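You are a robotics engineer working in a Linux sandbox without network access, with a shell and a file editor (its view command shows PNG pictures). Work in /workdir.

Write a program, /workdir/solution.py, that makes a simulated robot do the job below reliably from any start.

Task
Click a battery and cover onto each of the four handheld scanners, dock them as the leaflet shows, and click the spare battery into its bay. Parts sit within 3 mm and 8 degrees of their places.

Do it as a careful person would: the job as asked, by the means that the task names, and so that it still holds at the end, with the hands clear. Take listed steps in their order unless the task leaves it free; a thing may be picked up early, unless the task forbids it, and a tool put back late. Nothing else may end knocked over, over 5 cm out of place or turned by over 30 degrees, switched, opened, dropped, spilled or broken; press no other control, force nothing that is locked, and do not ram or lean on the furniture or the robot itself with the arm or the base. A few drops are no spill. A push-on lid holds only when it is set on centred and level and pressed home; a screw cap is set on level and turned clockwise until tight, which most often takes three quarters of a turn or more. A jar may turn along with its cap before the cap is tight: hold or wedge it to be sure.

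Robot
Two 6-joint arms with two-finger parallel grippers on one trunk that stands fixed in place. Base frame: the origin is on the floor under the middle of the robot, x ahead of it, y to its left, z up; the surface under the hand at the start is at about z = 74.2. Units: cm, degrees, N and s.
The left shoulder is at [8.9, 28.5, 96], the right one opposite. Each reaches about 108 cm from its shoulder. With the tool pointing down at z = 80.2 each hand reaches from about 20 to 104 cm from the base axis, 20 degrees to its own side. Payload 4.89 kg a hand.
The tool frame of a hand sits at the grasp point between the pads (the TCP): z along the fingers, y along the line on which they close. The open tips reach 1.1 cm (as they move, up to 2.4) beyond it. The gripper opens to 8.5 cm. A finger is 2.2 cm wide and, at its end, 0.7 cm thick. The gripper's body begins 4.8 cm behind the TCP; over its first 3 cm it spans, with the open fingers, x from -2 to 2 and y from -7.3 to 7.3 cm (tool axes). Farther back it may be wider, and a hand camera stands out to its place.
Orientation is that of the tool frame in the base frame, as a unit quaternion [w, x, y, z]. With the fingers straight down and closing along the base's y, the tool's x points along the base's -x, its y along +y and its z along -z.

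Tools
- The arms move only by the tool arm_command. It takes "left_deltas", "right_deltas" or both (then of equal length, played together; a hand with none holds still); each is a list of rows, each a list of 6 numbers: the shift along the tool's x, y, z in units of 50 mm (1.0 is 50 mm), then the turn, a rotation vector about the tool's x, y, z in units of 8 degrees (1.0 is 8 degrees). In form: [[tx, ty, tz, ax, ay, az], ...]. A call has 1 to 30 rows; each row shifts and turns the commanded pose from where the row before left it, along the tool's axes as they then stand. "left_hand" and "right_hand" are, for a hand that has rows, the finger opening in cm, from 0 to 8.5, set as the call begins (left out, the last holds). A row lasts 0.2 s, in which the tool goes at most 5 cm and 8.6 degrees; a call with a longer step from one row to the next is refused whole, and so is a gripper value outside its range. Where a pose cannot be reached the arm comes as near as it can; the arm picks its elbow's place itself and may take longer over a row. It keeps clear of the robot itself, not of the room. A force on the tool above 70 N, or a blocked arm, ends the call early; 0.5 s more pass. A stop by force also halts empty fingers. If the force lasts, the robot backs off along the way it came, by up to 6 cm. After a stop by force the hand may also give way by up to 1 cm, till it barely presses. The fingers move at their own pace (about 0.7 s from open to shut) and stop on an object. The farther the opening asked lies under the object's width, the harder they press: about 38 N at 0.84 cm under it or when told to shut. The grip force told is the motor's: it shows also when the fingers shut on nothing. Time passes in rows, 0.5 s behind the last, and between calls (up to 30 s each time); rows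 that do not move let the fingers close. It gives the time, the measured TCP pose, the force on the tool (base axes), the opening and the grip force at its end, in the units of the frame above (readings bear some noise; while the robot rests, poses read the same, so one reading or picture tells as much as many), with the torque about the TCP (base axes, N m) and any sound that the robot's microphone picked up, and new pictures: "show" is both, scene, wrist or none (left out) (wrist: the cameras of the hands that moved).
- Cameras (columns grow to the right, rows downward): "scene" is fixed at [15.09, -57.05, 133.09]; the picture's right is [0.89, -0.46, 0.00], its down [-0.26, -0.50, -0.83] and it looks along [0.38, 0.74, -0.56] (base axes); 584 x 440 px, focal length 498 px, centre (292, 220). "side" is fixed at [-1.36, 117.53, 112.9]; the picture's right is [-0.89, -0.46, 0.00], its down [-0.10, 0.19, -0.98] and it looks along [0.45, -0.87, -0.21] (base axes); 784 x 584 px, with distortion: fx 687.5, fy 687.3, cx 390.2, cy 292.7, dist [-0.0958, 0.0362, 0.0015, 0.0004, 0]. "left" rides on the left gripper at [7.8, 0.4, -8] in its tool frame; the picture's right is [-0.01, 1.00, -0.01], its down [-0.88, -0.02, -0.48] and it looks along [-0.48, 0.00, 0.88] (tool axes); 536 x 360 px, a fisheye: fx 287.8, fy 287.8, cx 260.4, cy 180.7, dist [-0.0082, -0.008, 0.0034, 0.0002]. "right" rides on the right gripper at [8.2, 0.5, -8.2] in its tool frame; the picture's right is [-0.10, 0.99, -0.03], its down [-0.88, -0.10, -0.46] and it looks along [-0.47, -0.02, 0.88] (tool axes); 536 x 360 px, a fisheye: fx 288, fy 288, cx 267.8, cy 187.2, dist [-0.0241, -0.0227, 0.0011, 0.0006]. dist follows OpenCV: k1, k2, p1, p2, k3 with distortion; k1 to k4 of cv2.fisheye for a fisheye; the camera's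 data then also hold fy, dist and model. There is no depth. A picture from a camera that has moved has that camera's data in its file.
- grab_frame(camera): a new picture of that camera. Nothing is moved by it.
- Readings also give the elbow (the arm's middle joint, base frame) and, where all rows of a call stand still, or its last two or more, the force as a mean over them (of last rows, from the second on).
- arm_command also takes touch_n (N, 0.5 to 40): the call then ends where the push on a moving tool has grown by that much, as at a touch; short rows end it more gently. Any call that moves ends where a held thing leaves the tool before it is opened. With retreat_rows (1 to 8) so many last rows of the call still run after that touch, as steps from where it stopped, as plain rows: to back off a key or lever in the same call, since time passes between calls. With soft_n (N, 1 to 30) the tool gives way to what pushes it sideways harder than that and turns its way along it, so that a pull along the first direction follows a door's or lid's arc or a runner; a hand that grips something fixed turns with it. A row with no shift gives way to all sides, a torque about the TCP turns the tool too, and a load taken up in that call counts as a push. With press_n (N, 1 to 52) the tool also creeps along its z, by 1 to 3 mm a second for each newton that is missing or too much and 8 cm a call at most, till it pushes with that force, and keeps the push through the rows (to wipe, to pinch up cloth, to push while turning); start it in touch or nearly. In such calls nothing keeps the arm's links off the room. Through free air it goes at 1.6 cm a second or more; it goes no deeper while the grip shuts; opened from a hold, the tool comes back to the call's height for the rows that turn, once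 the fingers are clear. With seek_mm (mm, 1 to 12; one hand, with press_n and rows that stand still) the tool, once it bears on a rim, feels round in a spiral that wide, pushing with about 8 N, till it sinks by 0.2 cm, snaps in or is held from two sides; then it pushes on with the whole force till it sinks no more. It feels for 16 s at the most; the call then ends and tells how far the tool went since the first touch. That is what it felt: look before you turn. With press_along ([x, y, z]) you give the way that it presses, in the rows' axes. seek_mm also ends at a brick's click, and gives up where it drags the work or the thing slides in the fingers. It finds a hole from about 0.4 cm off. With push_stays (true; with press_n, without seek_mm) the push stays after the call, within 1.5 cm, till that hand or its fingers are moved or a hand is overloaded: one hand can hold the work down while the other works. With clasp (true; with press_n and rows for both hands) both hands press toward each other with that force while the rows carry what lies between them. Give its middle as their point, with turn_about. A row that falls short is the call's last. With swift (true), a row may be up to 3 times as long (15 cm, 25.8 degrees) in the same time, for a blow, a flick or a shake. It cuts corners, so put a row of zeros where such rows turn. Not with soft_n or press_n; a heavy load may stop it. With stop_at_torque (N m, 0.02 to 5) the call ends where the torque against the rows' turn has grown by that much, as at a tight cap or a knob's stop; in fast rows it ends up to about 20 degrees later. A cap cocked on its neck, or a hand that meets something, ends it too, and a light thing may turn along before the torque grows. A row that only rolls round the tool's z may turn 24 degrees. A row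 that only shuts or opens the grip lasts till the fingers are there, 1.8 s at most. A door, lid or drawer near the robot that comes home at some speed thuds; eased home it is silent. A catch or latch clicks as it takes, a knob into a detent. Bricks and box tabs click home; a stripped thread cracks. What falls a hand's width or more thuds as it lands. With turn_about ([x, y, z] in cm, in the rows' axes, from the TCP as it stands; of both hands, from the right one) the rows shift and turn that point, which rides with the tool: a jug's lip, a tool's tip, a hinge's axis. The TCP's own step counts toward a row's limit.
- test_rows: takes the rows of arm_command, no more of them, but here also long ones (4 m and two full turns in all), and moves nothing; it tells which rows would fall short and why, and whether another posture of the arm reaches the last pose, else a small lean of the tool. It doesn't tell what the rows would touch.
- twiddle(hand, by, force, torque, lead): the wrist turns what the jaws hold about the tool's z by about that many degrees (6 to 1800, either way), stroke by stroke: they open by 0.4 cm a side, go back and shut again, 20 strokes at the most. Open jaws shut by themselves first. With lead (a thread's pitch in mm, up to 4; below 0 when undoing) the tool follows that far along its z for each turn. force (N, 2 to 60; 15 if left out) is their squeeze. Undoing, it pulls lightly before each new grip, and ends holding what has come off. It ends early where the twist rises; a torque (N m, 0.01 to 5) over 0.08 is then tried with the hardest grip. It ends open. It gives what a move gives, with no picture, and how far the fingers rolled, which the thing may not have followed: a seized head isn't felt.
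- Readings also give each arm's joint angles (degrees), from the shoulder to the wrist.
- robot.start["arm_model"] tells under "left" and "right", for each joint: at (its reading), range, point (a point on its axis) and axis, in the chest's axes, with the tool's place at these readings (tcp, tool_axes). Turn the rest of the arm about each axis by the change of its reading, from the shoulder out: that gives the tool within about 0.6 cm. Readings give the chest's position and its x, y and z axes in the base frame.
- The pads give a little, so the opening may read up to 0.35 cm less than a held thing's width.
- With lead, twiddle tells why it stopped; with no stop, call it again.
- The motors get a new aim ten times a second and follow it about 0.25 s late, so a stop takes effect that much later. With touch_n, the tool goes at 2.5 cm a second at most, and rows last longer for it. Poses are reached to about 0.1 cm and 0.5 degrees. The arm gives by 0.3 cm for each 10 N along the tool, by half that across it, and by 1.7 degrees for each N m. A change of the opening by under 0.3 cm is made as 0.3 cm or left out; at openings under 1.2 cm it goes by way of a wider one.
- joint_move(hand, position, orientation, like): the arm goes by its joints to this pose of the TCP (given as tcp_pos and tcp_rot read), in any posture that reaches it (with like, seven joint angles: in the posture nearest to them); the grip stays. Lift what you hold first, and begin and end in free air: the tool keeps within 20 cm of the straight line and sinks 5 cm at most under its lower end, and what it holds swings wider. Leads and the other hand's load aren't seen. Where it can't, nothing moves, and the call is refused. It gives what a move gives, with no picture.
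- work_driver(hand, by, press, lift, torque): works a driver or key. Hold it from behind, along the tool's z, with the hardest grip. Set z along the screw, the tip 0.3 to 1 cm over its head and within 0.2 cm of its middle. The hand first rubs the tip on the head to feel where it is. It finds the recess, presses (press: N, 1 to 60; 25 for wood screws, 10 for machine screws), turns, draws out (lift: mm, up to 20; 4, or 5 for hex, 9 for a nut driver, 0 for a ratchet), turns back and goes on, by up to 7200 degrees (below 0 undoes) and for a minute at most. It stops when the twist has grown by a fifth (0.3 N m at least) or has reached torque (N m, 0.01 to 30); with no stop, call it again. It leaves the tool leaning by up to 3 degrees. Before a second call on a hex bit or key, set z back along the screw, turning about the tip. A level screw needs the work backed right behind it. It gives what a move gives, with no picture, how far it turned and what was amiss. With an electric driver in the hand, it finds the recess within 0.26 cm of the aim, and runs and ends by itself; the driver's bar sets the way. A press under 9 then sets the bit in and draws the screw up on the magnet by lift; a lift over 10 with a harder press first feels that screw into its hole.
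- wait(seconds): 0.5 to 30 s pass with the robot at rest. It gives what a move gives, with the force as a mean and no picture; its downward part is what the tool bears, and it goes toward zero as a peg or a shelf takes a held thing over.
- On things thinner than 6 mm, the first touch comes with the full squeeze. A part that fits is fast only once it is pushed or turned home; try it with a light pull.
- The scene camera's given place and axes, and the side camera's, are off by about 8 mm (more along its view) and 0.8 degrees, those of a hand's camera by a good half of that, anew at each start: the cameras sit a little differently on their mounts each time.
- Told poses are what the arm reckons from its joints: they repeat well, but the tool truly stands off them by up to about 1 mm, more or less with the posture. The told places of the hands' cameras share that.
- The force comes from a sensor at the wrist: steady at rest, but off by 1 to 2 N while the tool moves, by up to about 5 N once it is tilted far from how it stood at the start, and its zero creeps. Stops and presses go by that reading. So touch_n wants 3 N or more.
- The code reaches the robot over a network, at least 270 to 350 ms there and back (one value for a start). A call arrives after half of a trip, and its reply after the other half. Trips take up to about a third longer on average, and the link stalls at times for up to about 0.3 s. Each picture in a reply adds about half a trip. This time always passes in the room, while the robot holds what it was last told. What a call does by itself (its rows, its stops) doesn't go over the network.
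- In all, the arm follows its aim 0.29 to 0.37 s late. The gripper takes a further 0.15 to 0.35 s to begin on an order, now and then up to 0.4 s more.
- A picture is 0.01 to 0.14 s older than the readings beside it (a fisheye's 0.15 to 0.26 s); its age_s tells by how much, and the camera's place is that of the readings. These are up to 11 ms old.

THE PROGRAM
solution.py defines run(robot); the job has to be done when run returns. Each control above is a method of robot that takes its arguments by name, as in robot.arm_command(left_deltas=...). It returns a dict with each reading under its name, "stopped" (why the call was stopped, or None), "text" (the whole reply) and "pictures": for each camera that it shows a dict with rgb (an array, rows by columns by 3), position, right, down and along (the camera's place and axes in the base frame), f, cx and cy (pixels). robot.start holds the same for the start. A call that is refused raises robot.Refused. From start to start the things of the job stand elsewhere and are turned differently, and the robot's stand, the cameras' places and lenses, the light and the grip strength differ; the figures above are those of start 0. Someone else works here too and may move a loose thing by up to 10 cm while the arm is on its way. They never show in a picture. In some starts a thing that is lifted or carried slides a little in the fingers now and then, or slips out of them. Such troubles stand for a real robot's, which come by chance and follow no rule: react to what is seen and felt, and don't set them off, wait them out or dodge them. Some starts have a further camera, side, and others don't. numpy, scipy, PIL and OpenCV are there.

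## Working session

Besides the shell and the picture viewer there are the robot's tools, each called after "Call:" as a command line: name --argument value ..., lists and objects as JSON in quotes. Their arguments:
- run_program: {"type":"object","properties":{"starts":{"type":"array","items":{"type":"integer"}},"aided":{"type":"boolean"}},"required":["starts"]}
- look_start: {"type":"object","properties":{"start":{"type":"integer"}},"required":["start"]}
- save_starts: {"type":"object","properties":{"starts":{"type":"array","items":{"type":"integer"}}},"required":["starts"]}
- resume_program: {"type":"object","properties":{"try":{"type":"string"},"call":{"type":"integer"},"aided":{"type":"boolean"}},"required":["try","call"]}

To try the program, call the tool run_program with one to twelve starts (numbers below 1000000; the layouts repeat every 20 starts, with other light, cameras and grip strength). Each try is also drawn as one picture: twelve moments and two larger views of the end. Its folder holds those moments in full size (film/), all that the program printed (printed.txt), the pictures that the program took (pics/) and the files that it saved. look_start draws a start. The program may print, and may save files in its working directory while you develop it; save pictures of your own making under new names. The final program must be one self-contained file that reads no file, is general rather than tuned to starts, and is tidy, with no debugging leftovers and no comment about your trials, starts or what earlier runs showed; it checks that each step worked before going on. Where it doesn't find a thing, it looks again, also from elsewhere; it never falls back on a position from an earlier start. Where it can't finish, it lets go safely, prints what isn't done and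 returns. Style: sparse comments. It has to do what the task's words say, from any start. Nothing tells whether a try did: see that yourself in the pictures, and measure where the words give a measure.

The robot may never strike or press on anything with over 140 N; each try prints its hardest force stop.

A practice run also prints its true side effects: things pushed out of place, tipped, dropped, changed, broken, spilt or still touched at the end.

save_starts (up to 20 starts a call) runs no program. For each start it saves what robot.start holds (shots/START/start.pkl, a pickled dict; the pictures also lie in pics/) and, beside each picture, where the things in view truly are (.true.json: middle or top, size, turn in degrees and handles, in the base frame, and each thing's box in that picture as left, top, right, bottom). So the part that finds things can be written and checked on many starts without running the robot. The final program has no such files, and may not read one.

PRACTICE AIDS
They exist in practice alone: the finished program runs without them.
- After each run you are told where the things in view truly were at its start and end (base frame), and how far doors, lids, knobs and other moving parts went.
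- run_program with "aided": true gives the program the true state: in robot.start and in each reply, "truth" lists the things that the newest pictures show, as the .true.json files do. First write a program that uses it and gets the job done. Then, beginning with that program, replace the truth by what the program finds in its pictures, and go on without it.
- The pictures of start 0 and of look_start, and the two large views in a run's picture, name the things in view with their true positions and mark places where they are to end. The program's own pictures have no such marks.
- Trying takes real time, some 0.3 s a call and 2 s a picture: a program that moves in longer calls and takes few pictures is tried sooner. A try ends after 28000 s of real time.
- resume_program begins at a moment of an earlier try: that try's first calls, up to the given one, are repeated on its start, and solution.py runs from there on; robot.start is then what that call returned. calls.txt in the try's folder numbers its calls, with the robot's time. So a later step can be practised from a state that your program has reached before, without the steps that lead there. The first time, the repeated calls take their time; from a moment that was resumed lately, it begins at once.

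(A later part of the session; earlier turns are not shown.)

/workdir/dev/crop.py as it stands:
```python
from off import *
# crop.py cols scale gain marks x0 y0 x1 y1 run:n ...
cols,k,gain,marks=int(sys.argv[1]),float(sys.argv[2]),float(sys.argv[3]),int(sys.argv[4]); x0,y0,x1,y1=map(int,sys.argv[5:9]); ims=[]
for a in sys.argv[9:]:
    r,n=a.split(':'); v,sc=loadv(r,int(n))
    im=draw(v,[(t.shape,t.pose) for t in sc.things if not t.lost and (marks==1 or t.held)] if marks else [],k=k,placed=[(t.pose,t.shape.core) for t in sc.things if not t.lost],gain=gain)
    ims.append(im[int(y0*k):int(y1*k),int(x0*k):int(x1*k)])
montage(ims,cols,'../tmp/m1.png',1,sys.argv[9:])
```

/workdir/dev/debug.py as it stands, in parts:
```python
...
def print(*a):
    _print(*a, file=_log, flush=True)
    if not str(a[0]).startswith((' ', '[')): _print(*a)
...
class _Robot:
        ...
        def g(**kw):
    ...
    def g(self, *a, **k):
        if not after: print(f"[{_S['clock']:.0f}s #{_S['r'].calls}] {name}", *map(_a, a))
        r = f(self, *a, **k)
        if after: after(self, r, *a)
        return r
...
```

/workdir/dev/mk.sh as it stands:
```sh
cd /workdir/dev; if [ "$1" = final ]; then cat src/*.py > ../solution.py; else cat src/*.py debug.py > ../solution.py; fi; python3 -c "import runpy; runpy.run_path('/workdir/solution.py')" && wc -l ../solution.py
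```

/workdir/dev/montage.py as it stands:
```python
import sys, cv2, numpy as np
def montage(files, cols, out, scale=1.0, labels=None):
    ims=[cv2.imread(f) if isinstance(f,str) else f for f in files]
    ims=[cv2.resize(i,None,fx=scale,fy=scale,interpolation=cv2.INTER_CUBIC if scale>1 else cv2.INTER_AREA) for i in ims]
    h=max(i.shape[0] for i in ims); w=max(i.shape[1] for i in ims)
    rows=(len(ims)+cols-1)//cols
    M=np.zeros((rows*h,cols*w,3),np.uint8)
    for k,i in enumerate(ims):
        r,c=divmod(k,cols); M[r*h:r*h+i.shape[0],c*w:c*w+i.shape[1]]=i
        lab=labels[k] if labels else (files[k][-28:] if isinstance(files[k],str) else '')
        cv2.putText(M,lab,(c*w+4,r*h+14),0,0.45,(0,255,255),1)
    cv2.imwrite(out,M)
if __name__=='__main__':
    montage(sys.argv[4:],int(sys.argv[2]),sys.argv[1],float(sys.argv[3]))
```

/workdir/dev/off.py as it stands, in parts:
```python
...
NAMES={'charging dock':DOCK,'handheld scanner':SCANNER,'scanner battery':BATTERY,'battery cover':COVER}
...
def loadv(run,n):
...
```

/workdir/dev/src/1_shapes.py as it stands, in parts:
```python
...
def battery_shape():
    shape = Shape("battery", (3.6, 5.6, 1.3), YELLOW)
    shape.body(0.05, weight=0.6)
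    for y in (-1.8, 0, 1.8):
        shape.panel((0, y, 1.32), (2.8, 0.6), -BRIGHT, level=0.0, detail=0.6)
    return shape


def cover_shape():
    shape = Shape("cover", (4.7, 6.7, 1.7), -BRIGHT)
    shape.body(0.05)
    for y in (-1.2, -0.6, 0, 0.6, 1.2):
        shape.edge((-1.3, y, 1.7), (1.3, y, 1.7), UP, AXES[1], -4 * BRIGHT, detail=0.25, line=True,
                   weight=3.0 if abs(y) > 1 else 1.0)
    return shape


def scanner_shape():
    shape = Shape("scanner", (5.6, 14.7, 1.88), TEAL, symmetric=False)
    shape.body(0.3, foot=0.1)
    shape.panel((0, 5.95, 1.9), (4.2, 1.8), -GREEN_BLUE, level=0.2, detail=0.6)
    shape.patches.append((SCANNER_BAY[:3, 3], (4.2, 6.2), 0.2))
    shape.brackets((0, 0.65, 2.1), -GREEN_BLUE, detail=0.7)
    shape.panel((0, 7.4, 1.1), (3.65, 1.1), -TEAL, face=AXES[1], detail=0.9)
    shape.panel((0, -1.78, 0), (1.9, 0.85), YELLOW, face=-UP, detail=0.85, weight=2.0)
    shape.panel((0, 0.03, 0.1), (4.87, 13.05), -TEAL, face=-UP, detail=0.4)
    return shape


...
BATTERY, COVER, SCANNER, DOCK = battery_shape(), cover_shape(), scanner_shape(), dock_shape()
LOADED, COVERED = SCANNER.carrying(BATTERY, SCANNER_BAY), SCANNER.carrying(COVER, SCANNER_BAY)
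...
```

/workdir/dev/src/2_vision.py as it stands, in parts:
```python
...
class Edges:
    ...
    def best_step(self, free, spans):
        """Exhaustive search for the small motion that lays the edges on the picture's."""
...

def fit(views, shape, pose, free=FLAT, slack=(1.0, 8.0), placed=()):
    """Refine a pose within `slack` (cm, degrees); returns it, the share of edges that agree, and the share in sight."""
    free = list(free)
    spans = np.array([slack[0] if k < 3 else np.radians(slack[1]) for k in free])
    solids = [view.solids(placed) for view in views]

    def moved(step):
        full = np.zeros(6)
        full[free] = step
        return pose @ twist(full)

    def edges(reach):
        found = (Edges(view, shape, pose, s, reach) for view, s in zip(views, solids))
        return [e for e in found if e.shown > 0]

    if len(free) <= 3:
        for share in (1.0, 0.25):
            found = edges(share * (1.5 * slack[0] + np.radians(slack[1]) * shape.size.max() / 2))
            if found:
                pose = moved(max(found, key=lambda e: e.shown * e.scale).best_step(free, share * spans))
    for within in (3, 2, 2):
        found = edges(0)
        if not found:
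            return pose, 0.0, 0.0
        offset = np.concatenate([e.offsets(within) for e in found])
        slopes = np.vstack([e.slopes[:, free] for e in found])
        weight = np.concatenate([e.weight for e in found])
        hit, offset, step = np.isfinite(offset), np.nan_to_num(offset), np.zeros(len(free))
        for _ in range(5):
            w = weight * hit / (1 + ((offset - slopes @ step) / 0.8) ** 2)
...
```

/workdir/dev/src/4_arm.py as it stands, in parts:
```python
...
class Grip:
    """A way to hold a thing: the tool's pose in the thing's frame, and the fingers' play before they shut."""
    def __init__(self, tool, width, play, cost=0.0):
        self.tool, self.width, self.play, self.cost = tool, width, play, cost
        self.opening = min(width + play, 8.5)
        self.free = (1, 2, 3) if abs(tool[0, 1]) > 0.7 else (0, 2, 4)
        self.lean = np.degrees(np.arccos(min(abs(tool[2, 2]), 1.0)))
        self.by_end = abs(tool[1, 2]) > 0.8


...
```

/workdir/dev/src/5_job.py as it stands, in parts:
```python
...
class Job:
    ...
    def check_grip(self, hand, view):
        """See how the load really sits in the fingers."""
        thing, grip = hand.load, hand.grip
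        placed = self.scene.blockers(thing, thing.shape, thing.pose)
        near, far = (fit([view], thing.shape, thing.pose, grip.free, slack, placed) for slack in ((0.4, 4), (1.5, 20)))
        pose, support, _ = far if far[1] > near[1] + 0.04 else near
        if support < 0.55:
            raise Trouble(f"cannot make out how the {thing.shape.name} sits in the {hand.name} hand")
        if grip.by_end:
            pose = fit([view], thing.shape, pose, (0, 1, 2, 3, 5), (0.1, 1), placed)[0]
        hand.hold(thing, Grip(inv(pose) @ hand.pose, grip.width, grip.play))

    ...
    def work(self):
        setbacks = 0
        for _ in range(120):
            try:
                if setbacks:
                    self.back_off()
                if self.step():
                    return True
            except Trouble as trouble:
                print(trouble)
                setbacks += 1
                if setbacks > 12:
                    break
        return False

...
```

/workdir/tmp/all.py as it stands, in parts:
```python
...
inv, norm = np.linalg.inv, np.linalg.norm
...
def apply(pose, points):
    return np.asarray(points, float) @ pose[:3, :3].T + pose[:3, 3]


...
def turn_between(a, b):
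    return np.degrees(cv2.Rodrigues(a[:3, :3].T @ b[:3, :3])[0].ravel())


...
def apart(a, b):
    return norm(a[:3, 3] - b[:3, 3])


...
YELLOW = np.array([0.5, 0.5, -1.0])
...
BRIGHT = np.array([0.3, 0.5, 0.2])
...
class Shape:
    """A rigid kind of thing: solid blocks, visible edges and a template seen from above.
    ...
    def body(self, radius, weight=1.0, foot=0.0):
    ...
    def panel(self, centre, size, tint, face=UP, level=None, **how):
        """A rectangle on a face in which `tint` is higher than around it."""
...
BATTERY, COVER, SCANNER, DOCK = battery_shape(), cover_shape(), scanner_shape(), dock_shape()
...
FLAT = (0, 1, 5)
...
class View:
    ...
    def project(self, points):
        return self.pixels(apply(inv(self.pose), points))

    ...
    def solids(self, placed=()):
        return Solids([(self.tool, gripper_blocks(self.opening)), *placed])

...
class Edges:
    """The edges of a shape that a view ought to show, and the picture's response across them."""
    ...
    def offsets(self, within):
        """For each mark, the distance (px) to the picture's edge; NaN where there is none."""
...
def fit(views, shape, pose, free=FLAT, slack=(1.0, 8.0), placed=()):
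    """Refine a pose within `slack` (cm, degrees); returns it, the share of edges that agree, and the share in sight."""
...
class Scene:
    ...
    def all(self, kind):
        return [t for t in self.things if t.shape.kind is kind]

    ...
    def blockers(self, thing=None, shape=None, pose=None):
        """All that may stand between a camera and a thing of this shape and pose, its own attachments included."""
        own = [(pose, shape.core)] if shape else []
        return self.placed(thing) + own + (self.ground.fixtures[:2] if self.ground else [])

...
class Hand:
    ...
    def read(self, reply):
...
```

```bash
cd /workdir; awk '/pick .* COVER/{c++} c>=1' runs/014_start1/log.txt | cut -c1-150 | sed -n 1,66p
```

```text
[311s #126] pick right COVER(58.1,-32.1,152) grip(w4.7,p1.8,lean0,c0.0)
    v28 confirm COVER(58.1,-32.2,152) True sup 0.99 shown 1.00 err [-0.02 -0.07 -0.08] yaw -0.5 tilt 0
[326s #132] insert right [LOADED(57.0,-21.2,-105)]
    v29 grip COVER shift [-0.   -0.24  0.18] turn [-1.12 -0.    0.  ] sup 0.71/0.67 shown 1.00 err [-0.22  0.06  0.11] yaw 0.3 tilt 0
    v29 confirm LOADED(57.0,-21.1,-105) True sup 0.96 shown 0.20 err [-0.04  0.09 -0.11] yaw 0.1 tilt 0
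      #136 touch_n=6 z=78.75 F=[-0.2, 0.0, 1.3] op=4.73 heard=None 
      #137 nudge [ 57.83 -21.33  78.71] [-2.01 -1.63 11.69] False
      #138 nudge [ 57.85 -21.37  78.48] [-1.   -0.63 16.48] False
      #139 nudge [ 57.86 -21.32  78.39] [-3.59 -0.87 25.12] False
      #140 nudge [ 57.86 -21.32  78.36] [-4.75 -0.58 35.26] False
      #141 nudge [ 57.82 -21.34  78.2 ] [-3.66 -2.54 43.34] False
      #142 nudge [ 57.83 -21.36  78.05] [-3.03  1.11 51.6 ] False
      #143 nudge [ 57.83 -21.36  78.05] [-1.23 -1.17 59.68] False
      #144 nudge [ 57.87 -21.35  78.13] [-1.22  0.32  4.05] False
    v30 confirm LOADED(57.0,-21.1,-105) True sup 0.78 shown 0.43 err [ 0.04  0.08 -0.11] yaw 0.1 tilt 0
    v30 confirm COVER(58.1,-21.3,-106) True sup 0.70 shown 1.00 err [ 0.16  0.11 -0.3 ] yaw -1.1 tilt 3
[356s #147] press_home COVER(58.1,-21.3,-106) LOADED(57.0,-21.1,-105)
      #149 touch_n=6 z=80.14 F=[-0.4, 0.4, -0.2] op=0.0 heard=None 
      #150 nudge [ 58.2  -21.31  80.03] [-2.1   0.18  8.82] False
      #151 nudge [ 58.21 -21.31  80.01] [-2.95  0.28 18.11] False
      #152 nudge [ 58.18 -21.32  79.89] [-4.62  0.05 28.97] True
      #153 nudge [ 58.2  -21.32  79.94] [-0.83  0.17  2.93] True
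    v31 confirm COVERED(57.0,-21.1,-105) True sup 0.97 shown 0.93 err [-0.02  0.06 -0.11] yaw -0.1 tilt 0
[374s #155] pick right COVER(48.0,-34.6,-171) grip(w4.7,p1.8,lean0,c0.0)
    v32 confirm COVER(48.0,-34.6,-171) True sup 0.88 shown 1.00 err [ 0.02  0.06 -0.08] yaw -0.2 tilt 0
[387s #161] insert right [LOADED(57.0,-12.3,-103)]
    v33 grip COVER shift [-0.   -0.24  0.21] turn [-0.2  0.   0. ] sup 0.72/0.72 shown 1.00 err [-0.18  0.07  0.08] yaw 0.5 tilt 1
    v33 confirm LOADED(57.1,-12.2,-102) True sup 0.78 shown 0.20 err [-0.04  0.11 -0.11] yaw -0.1 tilt 0
      #165 touch_n=6 z=78.72 F=[-0.3, -0.6, 1.2] op=4.73 heard=None 
      #166 nudge [ 57.95 -12.38  78.68] [-1.97 -2.8  11.78] False
      #167 nudge [ 57.96 -12.43  78.57] [-1.93 -2.57 20.23] False
      #168 nudge [ 57.97 -12.41  78.41] [-1.72 -1.32 26.45] False
      #169 nudge [ 57.97 -12.41  78.37] [-4.66 -2.08 37.08] False
      #170 nudge [ 57.98 -12.42  78.15] [-2.94 -1.61 43.52] False
      #171 nudge [ 58.   -12.42  78.04] [-2.15 -0.9  50.66] False
      #172 nudge [ 58.   -12.42  78.04] [-1.4  -0.82 59.42] False
      #173 nudge [ 58.02 -12.42  78.09] [-1.32 -0.04  4.58] False
    v34 confirm LOADED(57.1,-12.2,-102) True sup 0.78 shown 0.43 err [ 0.03  0.09 -0.11] yaw -0.5 tilt 0
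    v34 confirm COVER(58.2,-12.4,-103) True sup 0.74 shown 0.99 err [ 0.17  0.04 -0.3 ] yaw -0.9 tilt 3
[416s #176] pick left COVER(61.6,19.7,47) grip(w4.7,p1.8,lean0,c0.0)
    v35 confirm COVER(61.6,19.7,47) True sup 1.00 shown 1.00 err [-0.05 -0.02 -0.08] yaw 0.2 tilt 0
[437s #183] insert left [LOADED(58.2,-1.0,-105)]
    v36 grip COVER shift [-0.   -0.04 -0.05] turn [0.4 0.  0. ] sup 0.74/0.74 shown 1.00 err [-0.08  0.03 -0.04] yaw 0.1 tilt 0
    v36 confirm LOADED(58.2,-1.0,-105) True sup 0.95 shown 0.20 err [-0.09  0.01 -0.11] yaw 0.0 tilt 0
      #187 touch_n=6 z=78.52 F=[-0.9, 0.5, 0.3] op=4.73 heard=None 
      #188 nudge [58.96 -1.21 78.5 ] [-3.42  1.79 10.75] False
      #189 nudge [58.94 -1.21 78.49] [-2.14  1.31 18.89] False
      #190 nudge [58.91 -1.18 78.4 ] [-4.32  2.81 27.74] True
      #191 nudge [58.91 -1.18 78.41] [-1.11  0.19  1.01] True
    v37 confirm COVERED(58.2,-1.0,-105) True sup 0.94 shown 0.95 err [-0.08  0.04 -0.11] yaw -0.3 tilt 0
[459s #194] pick right COVER(69.7,-34.8,118) grip(w4.7,p1.8,lean0,c0.0)
    v38 confirm COVER(69.7,-34.8,118) True sup 0.98 shown 1.00 err [-0.01 -0.05 -0.08] yaw 0.2 tilt 0
[480s #201] insert right [LOADED(87.6,-12.4,-19)]
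    v39 grip COVER shift [-0.   -0.21  0.15] turn [-1.09 -0.    0.  ] sup 0.76/0.76 shown 1.00 err [-0.09 -0.18  0.07] yaw -0.2 tilt 0
    v39 confirm LOADED(87.5,-12.4,-19) True sup 0.73 shown 0.24 err [-0.06  0.08 -0.11] yaw -0.1 tilt 0
      #206 touch_n=6 z=78.78 F=[0.0, -0.2, 0.6] op=4.73 heard=None 
      #207 nudge [ 87.8  -11.71  78.79] [-0.17  0.24  8.45] False
      #208 nudge [ 87.85 -11.64  78.55] [-1.38 -0.42 13.72] False
      #209 nudge [ 87.87 -11.65  78.47] [-0.61  0.53 20.15] False
      #210 nudge [ 87.87 -11.65  78.44] [-3.67 -0.67 28.  ] False
      #211 nudge [ 87.86 -11.64  78.4 ] [-3.2  -2.57 35.92] False
      #212 nudge [ 87.86 -11.64  78.38] [-3.19 -0.12 42.27] False
      #213 nudge [ 87.85 -11.62  78.09] [-0.15 -1.58 43.92] False
      #214 nudge [ 87.86 -11.62  78.08] [ 0.96  0.96 51.31] False
      #215 nudge [ 87.86 -11.62  78.06] [-3.5  -3.   58.79] False
      #216 nudge [ 87.79 -11.61  78.13] [ 0.43 -0.61  3.23] False
```

```bash
cd /workdir; for r in 014_start1 014_start8 014_start12; do echo $r; grep -E "insert|grip (BATT|COVER )" runs/$r/log.txt | paste - - | awk '{$1="";$2="";$3="";$5=""; print}' | cut -c1-150 | head -9; done; cd dev; python3 - <<'E'
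from off import *
for r in ['014_start1','014_start5','014_start8','014_start9','014_start12','014_start16']:
    m={}
    for n in range(14,50):
        v,sc=loadv(r,n); m[v.hand.name]=(v.hand.mount_error*[1,1,1,57.3,57.3,57.3], (inv(v.tool)@v.told)[:3,3])
    print(r,m)
E
python3 crop.py 3 2.2 2.0 2 140 110 400 330 014_start1:29 014_start1:33 014_start1:36
```

```text
014_start1
   left  v15 grip BATTERY shift [-0. 0.17 -0.08] turn [ 0.47 -0. 0. ] sup 1.00/1.00 shown 1.00 err [ 0.01 -0.04 -0.12] yaw -0.4 tilt 0
   right  v18 grip BATTERY shift [0. 0.28 0.23] turn [ 1.74 -0. -0. ] sup 0.79/0.79 shown 1.00 err [-0.17 0.09 0.19] yaw 0.3 tilt 0
   left  v22 grip BATTERY shift [ 0. 0.05 -0.09] turn [ 0.44 0. -0. ] sup 0.98/0.98 shown 1.00 err [ 0.09 0.02 -0.11] yaw -0.7 tilt 0
   left  v25 grip BATTERY shift [-0.17 0. 0.02] turn [-0. 0.11 -0. ] sup 1.00/1.00 shown 1.00 err [ 0.02 -0.03 -0.11] yaw -0.1 tilt 1
   right  v29 grip COVER shift [-0. -0.24 0.18] turn [-1.12 -0. 0. ] sup 0.71/0.67 shown 1.00 err [-0.22 0.06 0.11] yaw 0.3 tilt 0
   right  v33 grip COVER shift [-0. -0.24 0.21] turn [-0.2 0. 0. ] sup 0.72/0.72 shown 1.00 err [-0.18 0.07 0.08] yaw 0.5 tilt 1
   left  v36 grip COVER shift [-0. -0.04 -0.05] turn [0.4 0. 0. ] sup 0.74/0.74 shown 1.00 err [-0.08 0.03 -0.04] yaw 0.1 tilt 0
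   right  v39 grip COVER shift [-0. -0.21 0.15] turn [-1.09 -0. 0. ] sup 0.76/0.76 shown 1.00 err [-0.09 -0.18 0.07] yaw -0.2 tilt 0
   right  v42 grip COVER shift [ 0. 0.11 -0.13] turn [ 0.76 -0. -0. ] sup 0.71/0.62 shown 1.00 err [ 0.24 -0.08 -0.36] yaw -0.2 tilt 2
014_start8
   left  v16 grip BATTERY shift [-0. -0.08 -0.07] turn [-0.34 -0. -0. ] sup 1.00/1.00 shown 1.00 err [ 0.11 0.02 -0.12] yaw -0.1 tilt 1
   left  v19 grip BATTERY shift [ 0. 0.08 -0.03] turn [ 0.62 -0. 0. ] sup 1.00/1.00 shown 1.00 err [ 0.01 -0.12 -0.13] yaw -0.5 tilt 0
   right  v22 grip BATTERY shift [-0. -0.11 -0.04] turn [-0.69 -0. 0. ] sup 1.00/1.00 shown 1.00 err [-0.11 0.03 -0.11] yaw 0.3 tilt 0
   left  v25 grip BATTERY shift [ 0. -0.08 -0.07] turn [-0.68 0. 0. ] sup 1.00/1.00 shown 1.00 err [ 0.01 0.1 -0.08] yaw 0.3 tilt 1
   left  v28 grip COVER shift [ 0. 0.03 -0.01] turn [-0.43 0. 0. ] sup 0.87/0.87 shown 0.99 err [ 0.06 -0.02 -0.04] yaw -0.3 tilt 0
   right  v31 grip COVER shift [-0. 0.05 -0.06] turn [-0.32 -0. -0. ] sup 0.79/0.79 shown 1.00 err [ 0. -0.02 -0.09] yaw -0.4 tilt 0
   left  v34 grip COVER shift [-0. -0.01 0.05] turn [0.19 0. 0. ] sup 0.83/0.83 shown 0.99 err [-0.04 0.03 0.06] yaw -0.3 tilt 0
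   right  v37 grip COVER shift [ 0. -0. 0.05] turn [-0.93 0. -0. ] sup 0.85/0.85 shown 0.98 err [ 0.04 -0.06 0.03] yaw 0.5 tilt 0
   left  v52 grip BATTERY shift [-0. -0.1 -0.01] turn [-0.63 0. 0. ] sup 0.97/0.97 shown 1.00 err [ 0.12 0.02 -0.02] yaw -0.3 tilt 1
014_start12
   left  v16 grip BATTERY shift [ 0. -0.08 0.15] turn [-0.2 0. 0. ] sup 0.91/0.91 shown 1.00 err [-0.1 -0.13 -0.03] yaw -0.3 tilt 0
   left  v19 grip BATTERY shift [-0. -0.1 0.06] turn [-0.58 0. 0. ] sup 0.85/0.85 shown 1.00 err [-0.1 -0.13 0.01] yaw 0.2 tilt 0
   left  v22 grip BATTERY shift [0. 0.02 0.02] turn [ 0.43 0. -0. ] sup 0.90/0.90 shown 1.00 err [ 0. -0.08 -0.05] yaw 0.3 tilt 0
   right  v25 grip BATTERY shift [ 0. 0.04 -0.15] turn [ 0.31 0. -0. ] sup 0.98/0.98 shown 1.00 err [ 0.03 0.01 -0.15] yaw 0.4 tilt 0
   right  v28 grip COVER shift [-0. 0.08 -0.03] turn [-0.03 -0. 0. ] sup 0.84/0.84 shown 1.00 err [ 0.03 -0.02 -0.14] yaw -0.1 tilt 0
   left  v31 grip COVER shift [ 0. -0.04 0.05] turn [0.69 0. 0. ] sup 0.86/0.84 shown 0.98 err [-0.03 -0.17 -0.08] yaw 0.7 tilt 1
   right  v34 grip COVER shift [-0. -0.08 -0.11] turn [-2.17 0. -0. ] sup 0.78/0.78 shown 1.00 err [ 0.02 -0.02 -0.15] yaw 0.1 tilt 0
   right  v37 grip COVER shift [ 0. -0.06 -0.08] turn [-0.39 0. -0. ] sup 0.81/0.81 shown 1.00 err [-0.06 0.05 -0.15] yaw 0.4 tilt 0
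   left  v52 grip BATTERY shift [-0. -0.17 0.05] turn [-0.64 0. 0. ] sup 0.87/0.86 shown 1.00 err [-0.16 -0.19 0.02] yaw 0.4 tilt 0
014_start1 {'left': (array([-0.15,  0.11, -0.83,  0.42,  0.91, -0.25]), array([ 8.41,  0.23, -7.58])), 'right': (array([ 0.22, -0.06,  0.17, -0.05, -0.1 ,  0.14]), array([ 8.18, -0.72, -7.85]))}
014_start5 {'right': (array([-0.24,  0.19, -0.56, -0.25,  0.24, -0.29]), array([ 8.07, -0.56, -7.91])), 'left': (array([-0.48, -0.06, -0.97, -0.02,  0.22, -0.67]), array([ 7.75, -0.17, -7.57]))}
014_start8 {'right': (array([ 0.4 ,  0.21,  0.43,  0.54, -0.26, -0.19]), array([ 8.18, -0.47, -8.08])), 'left': (array([-0.24,  0.23,  0.62,  0.06, -0.14, -0.37]), array([ 8.01, -0.06, -8.21]))}
014_start9 {'right': (array([ 0.38,  0.45,  0.55, -0.23, -0.16, -0.41]), array([ 8.3 ,  0.02, -8.11])), 'left': (array([ 0.28,  0.16,  0.34,  0.14, -0.08,  0.2 ]), array([ 7.76, -0.61, -7.87]))}
014_start12 {'right': (array([0.74, 0.25, 0.78, 0.05, 0.49, 0.71]), array([ 7.86, -0.01, -7.68])), 'left': (array([-0.33,  0.16,  0.18,  0.4 , -0.17,  0.04]), array([ 7.93, -0.56, -7.85]))}
014_start16 {'right': (array([ 0.49, -0.49,  0.29, -0.06,  0.05, -0.18]), array([ 8.01, -0.  , -8.23])), 'left': (array([-0.18,  0.15,  0.5 ,  0.06,  0.3 ,  0.52]), array([ 8.01, -0.19, -7.55]))}
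```

View /workdir/tmp/m1.png

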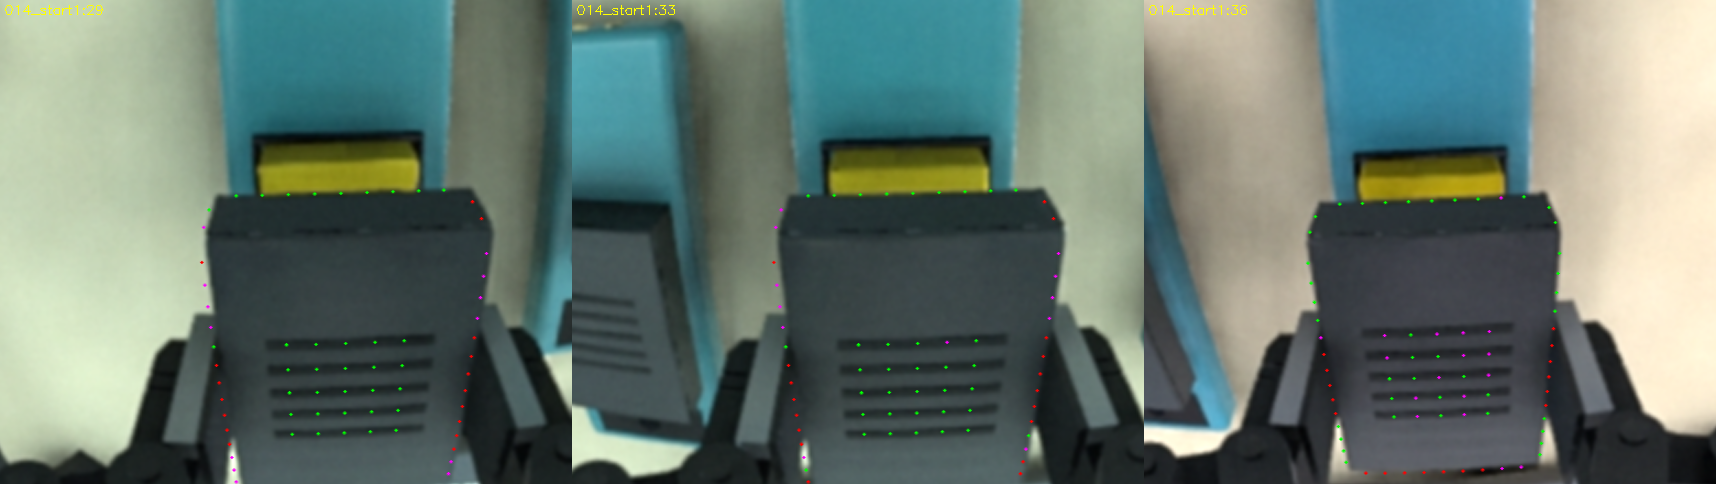

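```bash
cd /workdir/dev; export OMP_NUM_THREADS=1; cat > t15.py <<'E'
from off import *
# calibrate the cover's dimensions from close views
def cover(W,L,H,gl,gw,sp,gz):
    shape = Shape("cover", (W,L,H), -BRIGHT)
    shape.body(0.05)
    for y in np.arange(-2,3)*sp:
        shape.panel((0,y,H+gz),(gl,gw),-2.5*BRIGHT,detail=0.22)
    return shape
items=[]
for d in sorted(glob.glob('../runs/01[24]_*')):
    r=d.split('/')[-1]; k=0
    for l in open(d+'/log.txt'):
        m=re.match(r'\s+v(\d+) (grip COVER |confirm COVER\(.*True)',l)
        if m and ('tilt 0' in l or 'tilt 1' in l) and k<8:
            k+=1; v,sc=loadv(r,int(m[1])); held='grip' in m[2]
            t=[t for t in sc.all(COVER) if t.held][0] if held else min(sc.all(COVER),key=lambda t:apart(t.pose,v.tool))
            items.append([r,v,sc,t,held,t.pose])
print(len(items))
P=np.array([4.72,6.72,1.68,3.1,0.22,0.6,0.0])
for it in range(3):
    sh=cover(*P); A=[];B=[]
    for item in items:
        r,v,sc,t,held,pose=item
        placed=sc.blockers(t,sh,pose)
        free=((1,2,3) if abs(v.d['grip'][0,1])>.7 else (0,2,4)) if held else FLAT
        if it==0: pose=fit([v],sh,pose,FLAT,(0.3,2),placed)[0]
        fr=sorted({0,1,2,5,*free}) if held else list(FLAT)
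        pose,sup,shown=fit([v],sh,pose,fr if held else (0,1,5),(0.1,1),placed); item[5]=pose
        S=v.solids(placed); e=Edges(v,sh,pose,S,0); o=e.offsets(2); ok=np.isfinite(o)&(abs(o)<1.6)
        M=np.array(sh.marks); idx=cdist(e.points,M[:,:3]).argmin(1); J=[]
        for k in range(len(P)):
            Q=P.copy(); Q[k]+=1e-4; dp=(np.array(cover(*Q).marks)[idx,:3]-M[idx,:3])
            J.append(((v.project(apply(pose,e.points+dp))-e.uv)*e.normal).sum(1)/1e-4)
        J=np.array(J).T[ok]; Sx=e.slopes[ok][:,fr]; N=np.eye(ok.sum())-Sx@np.linalg.pinv(Sx)
        A.append(N@J); B.append(N@o[ok])
    for sel,name in (([i for i,x in enumerate(items) if x[4]],'held'),([i for i,x in enumerate(items) if not x[4]],'bench'),(range(len(items)),'all')):
        a=np.vstack([A[i] for i in sel]); b=np.concatenate([B[i] for i in sel]); d=np.linalg.solve(a.T@a+np.eye(len(P))*500,a.T@b)
        print(name,(P+d).round(3).tolist(),b.std().round(3),(b-a@d).std().round(3))
    P=P+d
E
python3 t15.py
```

```text
Traceback (most recent call last):
  File "/workdir/dev/t15.py", line 12, in <module>
    for l in open(d+'/log.txt'):
             ~~~~^^^^^^^^^^^^^^
FileNotFoundError: [Errno 2] No such file or directory: '../runs/012_start1/log.txt'
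```

```bash
cd /workdir/dev; export OMP_NUM_THREADS=1; sed -i 's/01\[24\]_/014_/' t15.py; python3 t15.py
```

```text
47
held [4.734, 6.755, 1.646, 3.021, 0.251, 0.599, 0.052] 0.524 0.297
bench [4.744, 6.735, 1.654, 3.014, 0.247, 0.6, 0.052] 0.42 0.264
all [4.742, 6.749, 1.642, 3.019, 0.249, 0.599, 0.057] 0.471 0.282
held [4.739, 6.766, 1.598, 3.014, 0.25, 0.597, 0.074] 0.299 0.293
bench [4.751, 6.747, 1.633, 3.013, 0.25, 0.6, 0.065] 0.268 0.264
all [4.752, 6.769, 1.612, 3.019, 0.25, 0.599, 0.072] 0.283 0.28
held [4.747, 6.778, 1.595, 3.019, 0.251, 0.598, 0.077] 0.296 0.293
bench [4.755, 6.757, 1.618, 3.015, 0.25, 0.601, 0.071] 0.265 0.262
all [4.754, 6.773, 1.607, 3.019, 0.251, 0.599, 0.074] 0.28 0.28
```

```bash
cd /workdir/dev; export OMP_NUM_THREADS=1; python3 - <<'E'
s=open('t15.py').read()
s=s.replace('''Shape("cover", (W,L,H), -BRIGHT)''','''Shape("battery", (W,L,H), YELLOW)''').replace('np.arange(-2,3)*sp','np.arange(-1,2)*sp').replace('-2.5*BRIGHT,detail=0.22','-BRIGHT,detail=0.6').replace('COVER','BATTERY').replace('[4.72,6.72,1.68,3.1,0.22,0.6,0.0]','[3.6,5.6,1.3,2.8,0.6,1.8,0.02]')
open('t15b.py','w').write(s)
E
python3 t15b.py; python3 crop.py 3 2.4 1.3 2 160 130 380 320 014_start1:18 014_start12:52 014_start1:25
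```

```text
48
held [3.568, 5.615, 1.283, 2.804, 0.603, 1.819, 0.024] 0.288 0.227
bench [3.585, 5.558, 1.293, 2.789, 0.584, 1.808, 0.007] 0.244 0.219
all [3.569, 5.568, 1.295, 2.792, 0.592, 1.805, 0.026] 0.274 0.242
held [3.548, 5.584, 1.277, 2.789, 0.6, 1.811, 0.024] 0.242 0.225
bench [3.582, 5.553, 1.298, 2.787, 0.583, 1.808, 0.006] 0.239 0.219
all [3.567, 5.563, 1.298, 2.791, 0.591, 1.805, 0.025] 0.241 0.241
held [3.547, 5.581, 1.278, 2.787, 0.599, 1.81, 0.023] 0.242 0.225
bench [3.582, 5.553, 1.299, 2.787, 0.583, 1.808, 0.006] 0.239 0.219
all [3.567, 5.563, 1.298, 2.791, 0.591, 1.805, 0.025] 0.241 0.241
```

View /workdir/tmp/m1.png

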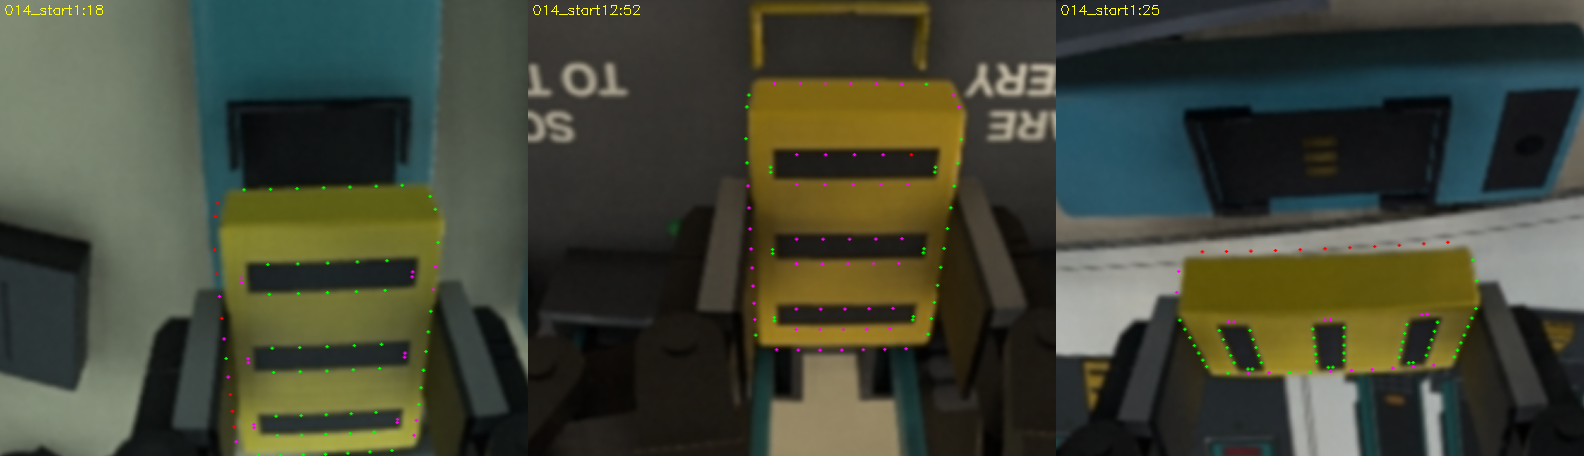

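```bash
cd /workdir/dev; export OMP_NUM_THREADS=1; python3 - <<'E'
import re
s=open('src/1_shapes.py').read()
a=s.index('def cover_shape'); b=s.index('def scanner_shape')
s=s[:a]+'''def cover_shape():
    shape = Shape("cover", (4.74, 6.74, 1.63), -BRIGHT)
    shape.body(0.05)
    for y in (-1.2, -0.6, 0, 0.6, 1.2):
        shape.panel((0, y, 1.69), (3.0, 0.25), -2.5 * BRIGHT, detail=0.25, weight=1.5 if abs(y) > 1 else 0.5)
    return shape


'''+s[b:]
s=s.replace("shape.body(0.05, weight=0.6)","shape.body(0.1, weight=0.6)")
open('src/1_shapes.py','w').write(s)
s=open('src/2_vision.py').read()
s=s.replace('''def fit(views, shape, pose, free=FLAT, slack=(1.0, 8.0), placed=()):
    """Refine a pose within `slack` (cm, degrees); returns it, the share of edges that agree, and the share in sight."""
    free = list(free)
''','''def fit(views, shape, pose, free=FLAT, slack=(1.0, 8.0), placed=()):
    """Refine a pose, searching its first three `free` motions within `slack` (cm, degrees).

    Returns the pose, the share of edges that agree with it, and the share that is in sight.
    """
    free = list(free)
''')
s=s.replace('''        full[free] = step
''','''        full[free[:len(step)]] = step
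''')
s=s.replace('''    if len(free) <= 3:
        for share in (1.0, 0.25):
            found = edges(share * (1.5 * slack[0] + np.radians(slack[1]) * shape.size.max() / 2))
            if found:
                pose = moved(max(found, key=lambda e: e.shown * e.scale).best_step(free, share * spans))
    for within in (3, 2, 2):
''','''    for share in (1.0, 0.25):
        found = edges(share * (1.5 * slack[0] + np.radians(slack[1]) * shape.size.max() / 2))
        if found:
            pose = moved(max(found, key=lambda e: e.shown * e.scale).best_step(free[:3], share * spans[:3]))
    for within in (4, 3, 2, 2)[len(free) == 3:]:
''')
open('src/2_vision.py','w').write(s)
s=open('src/4_arm.py').read()
s=s.replace("self.free = (1, 2, 3) if abs(tool[0, 1]) > 0.7 else (0, 2, 4)","self.free = (1, 2, 3, 0, 5) if abs(tool[0, 1]) > 0.7 else (0, 2, 4, 1, 5)")
open('src/4_arm.py','w').write(s)
s=open('src/5_job.py').read()
s=s.replace('''        if grip.by_end:
            pose = fit([view], thing.shape, pose, (0, 1, 2, 3, 5), (0.1, 1), placed)[0]
''','')
open('src/5_job.py','w').write(s)
E
cat > t16.py <<'E'
from off import *
# in-hand fits against truth
for d in sorted(glob.glob('../runs/'+sys.argv[1])):
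    r=d.split('/')[-1]; out={}
    for l in open(d+'/log.txt'):
        m=re.match(r'\s+v(\d+) grip (COVER|BATTERY|COVERED) ',l)
        if m:
            v,sc=loadv(r,int(m[1])); t=[t for t in sc.things if t.held][0]; g=Grip(v.d['grip'],5,1)
            placed=sc.blockers(t,t.shape,t.pose)
            near,far=(fit([v],t.shape,t.pose,g.free,s,placed) for s in ((0.4,4),(1.5,20)))
            pose,sup,_=far if far[1]>near[1]+0.04 else near
            c=apply(pose,(0,0,{BATTERY:.65,COVER:.83,SCANNER:1.1}[t.shape.kind]))
            u=min([u for u in v.truth if NAMES.get(u['name']) is t.shape.kind],key=lambda u:norm(c-u['centre']))
            e=(c-u['centre'])@v.tool[:3,:3]; dd=inv(t.pose)@pose
            out.setdefault((m[2],v.hand.name),[]).append([*e,sup,abs(far[1]-near[1]),norm(dd[:3,3]),norm(turn_between(t.pose,pose))])
            if sup<0.62 or norm(e[:2])>0.22: print('   ',r,m[1],m[2],e,round(near[1],2),round(far[1],2),dd[:3,3],turn_between(t.pose,pose),u['tilt'])
    for k,x in sorted(out.items()):
        x=np.array(x); print(r,k,len(x),'err',x[:,:3].mean(0),'minsup %.2f maxshift %.2f maxturn %.1f'%(x[:,3].min(),x[:,5].max(),x[:,6].max()))
E
python3 t16.py '014_*'
```

```text
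014_start1 ('BATTERY', 'left') 3 err [-0.    0.02  0.08] minsup 0.98 maxshift 0.16 maxturn 0.5
014_start1 ('BATTERY', 'right') 1 err [-0.1   0.14  0.11] minsup 0.98 maxshift 0.12 maxturn 0.4
014_start1 ('COVER', 'left') 1 err [0.07 0.03 0.03] minsup 0.80 maxshift 0.06 maxturn 0.2
014_start1 ('COVER', 'right') 17 err [-0.06  0.1   0.09] minsup 0.78 maxshift 0.65 maxturn 3.4
014_start12 ('BATTERY', 'left') 4 err [0.01 0.02 0.14] minsup 1.00 maxshift 0.14 maxturn 0.8
014_start12 ('BATTERY', 'right') 1 err [-0.03 -0.02  0.14] minsup 1.00 maxshift 0.15 maxturn 0.4
014_start12 ('COVER', 'left') 1 err [ 0.04 -0.08  0.1 ] minsup 0.89 maxshift 0.07 maxturn 0.7
014_start12 ('COVER', 'right') 3 err [-0.02 -0.02  0.13] minsup 0.78 maxshift 0.12 maxturn 0.7
014_start12 ('COVERED', 'left') 4 err [-0.01 -0.06  0.2 ] minsup 0.82 maxshift 0.51 maxturn 0.9
014_start12 ('COVERED', 'right') 4 err [-0.02 -0.01  0.18] minsup 0.76 maxshift 0.57 maxturn 0.7
014_start16 ('BATTERY', 'left') 2 err [-0.03  0.05  0.06] minsup 1.00 maxshift 0.08 maxturn 0.6
014_start16 ('BATTERY', 'right') 3 err [-0.02  0.04  0.03] minsup 0.94 maxshift 0.24 maxturn 4.2
014_start16 ('COVER', 'left') 2 err [ 0.01  0.07 -0.01] minsup 0.80 maxshift 0.06 maxturn 0.4
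014_start16 ('COVER', 'right') 2 err [-0.05  0.01 -0.01] minsup 0.85 maxshift 0.06 maxturn 0.2
014_start16 ('COVERED', 'left') 4 err [-0.01  0.04  0.08] minsup 0.85 maxshift 0.28 maxturn 2.7
014_start16 ('COVERED', 'right') 4 err [-0.06  0.03  0.14] minsup 0.86 maxshift 0.30 maxturn 1.7
014_start5 ('BATTERY', 'left') 2 err [ 0.01 -0.03  0.21] minsup 1.00 maxshift 0.08 maxturn 0.4
014_start5 ('BATTERY', 'right') 2 err [-0.13  0.09  0.16] minsup 1.00 maxshift 0.15 maxturn 0.3
014_start5 ('COVER', 'right') 3 err [-0.06  0.08  0.14] minsup 0.82 maxshift 0.10 maxturn 0.9
014_start8 ('BATTERY', 'left') 4 err [-0.08 -0.03  0.05] minsup 0.97 maxshift 0.08 maxturn 0.6
014_start8 ('BATTERY', 'right') 1 err [-0.09 -0.01  0.07] minsup 1.00 maxshift 0.09 maxturn 0.7
014_start8 ('COVER', 'left') 2 err [-0.06 -0.01 -0.03] minsup 0.88 maxshift 0.08 maxturn 0.5
014_start8 ('COVER', 'right') 2 err [-0.05  0.04  0.01] minsup 0.80 maxshift 0.06 maxturn 0.2
014_start8 ('COVERED', 'left') 4 err [-0.05 -0.05  0.11] minsup 0.87 maxshift 0.32 maxturn 0.8
014_start8 ('COVERED', 'right') 4 err [-0.07  0.06  0.11] minsup 0.87 maxshift 0.29 maxturn 0.7
014_start9 ('BATTERY', 'left') 4 err [-0.06  0.07  0.11] minsup 0.99 maxshift 0.14 maxturn 0.5
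014_start9 ('BATTERY', 'right') 1 err [-0.12  0.06  0.1 ] minsup 1.00 maxshift 0.06 maxturn 0.2
014_start9 ('COVER', 'left') 4 err [-0.03  0.08  0.01] minsup 0.88 maxshift 0.59 maxturn 6.7
014_start9 ('COVER', 'right') 6 err [0.   0.04 0.02] minsup 0.78 maxshift 0.11 maxturn 1.0
014_start9 ('COVERED', 'left') 4 err [-0.05  0.03  0.09] minsup 0.83 maxshift 0.19 maxturn 2.3
014_start9 ('COVERED', 'right') 4 err [0.02 0.04 0.12] minsup 0.87 maxshift 0.25 maxturn 0.8
```

```bash
cd /workdir/dev; sed -i 's/if setbacks > 12:/if setbacks > 5:/' src/5_job.py; bash mk.sh
```

```text
1490 ../solution.py
```

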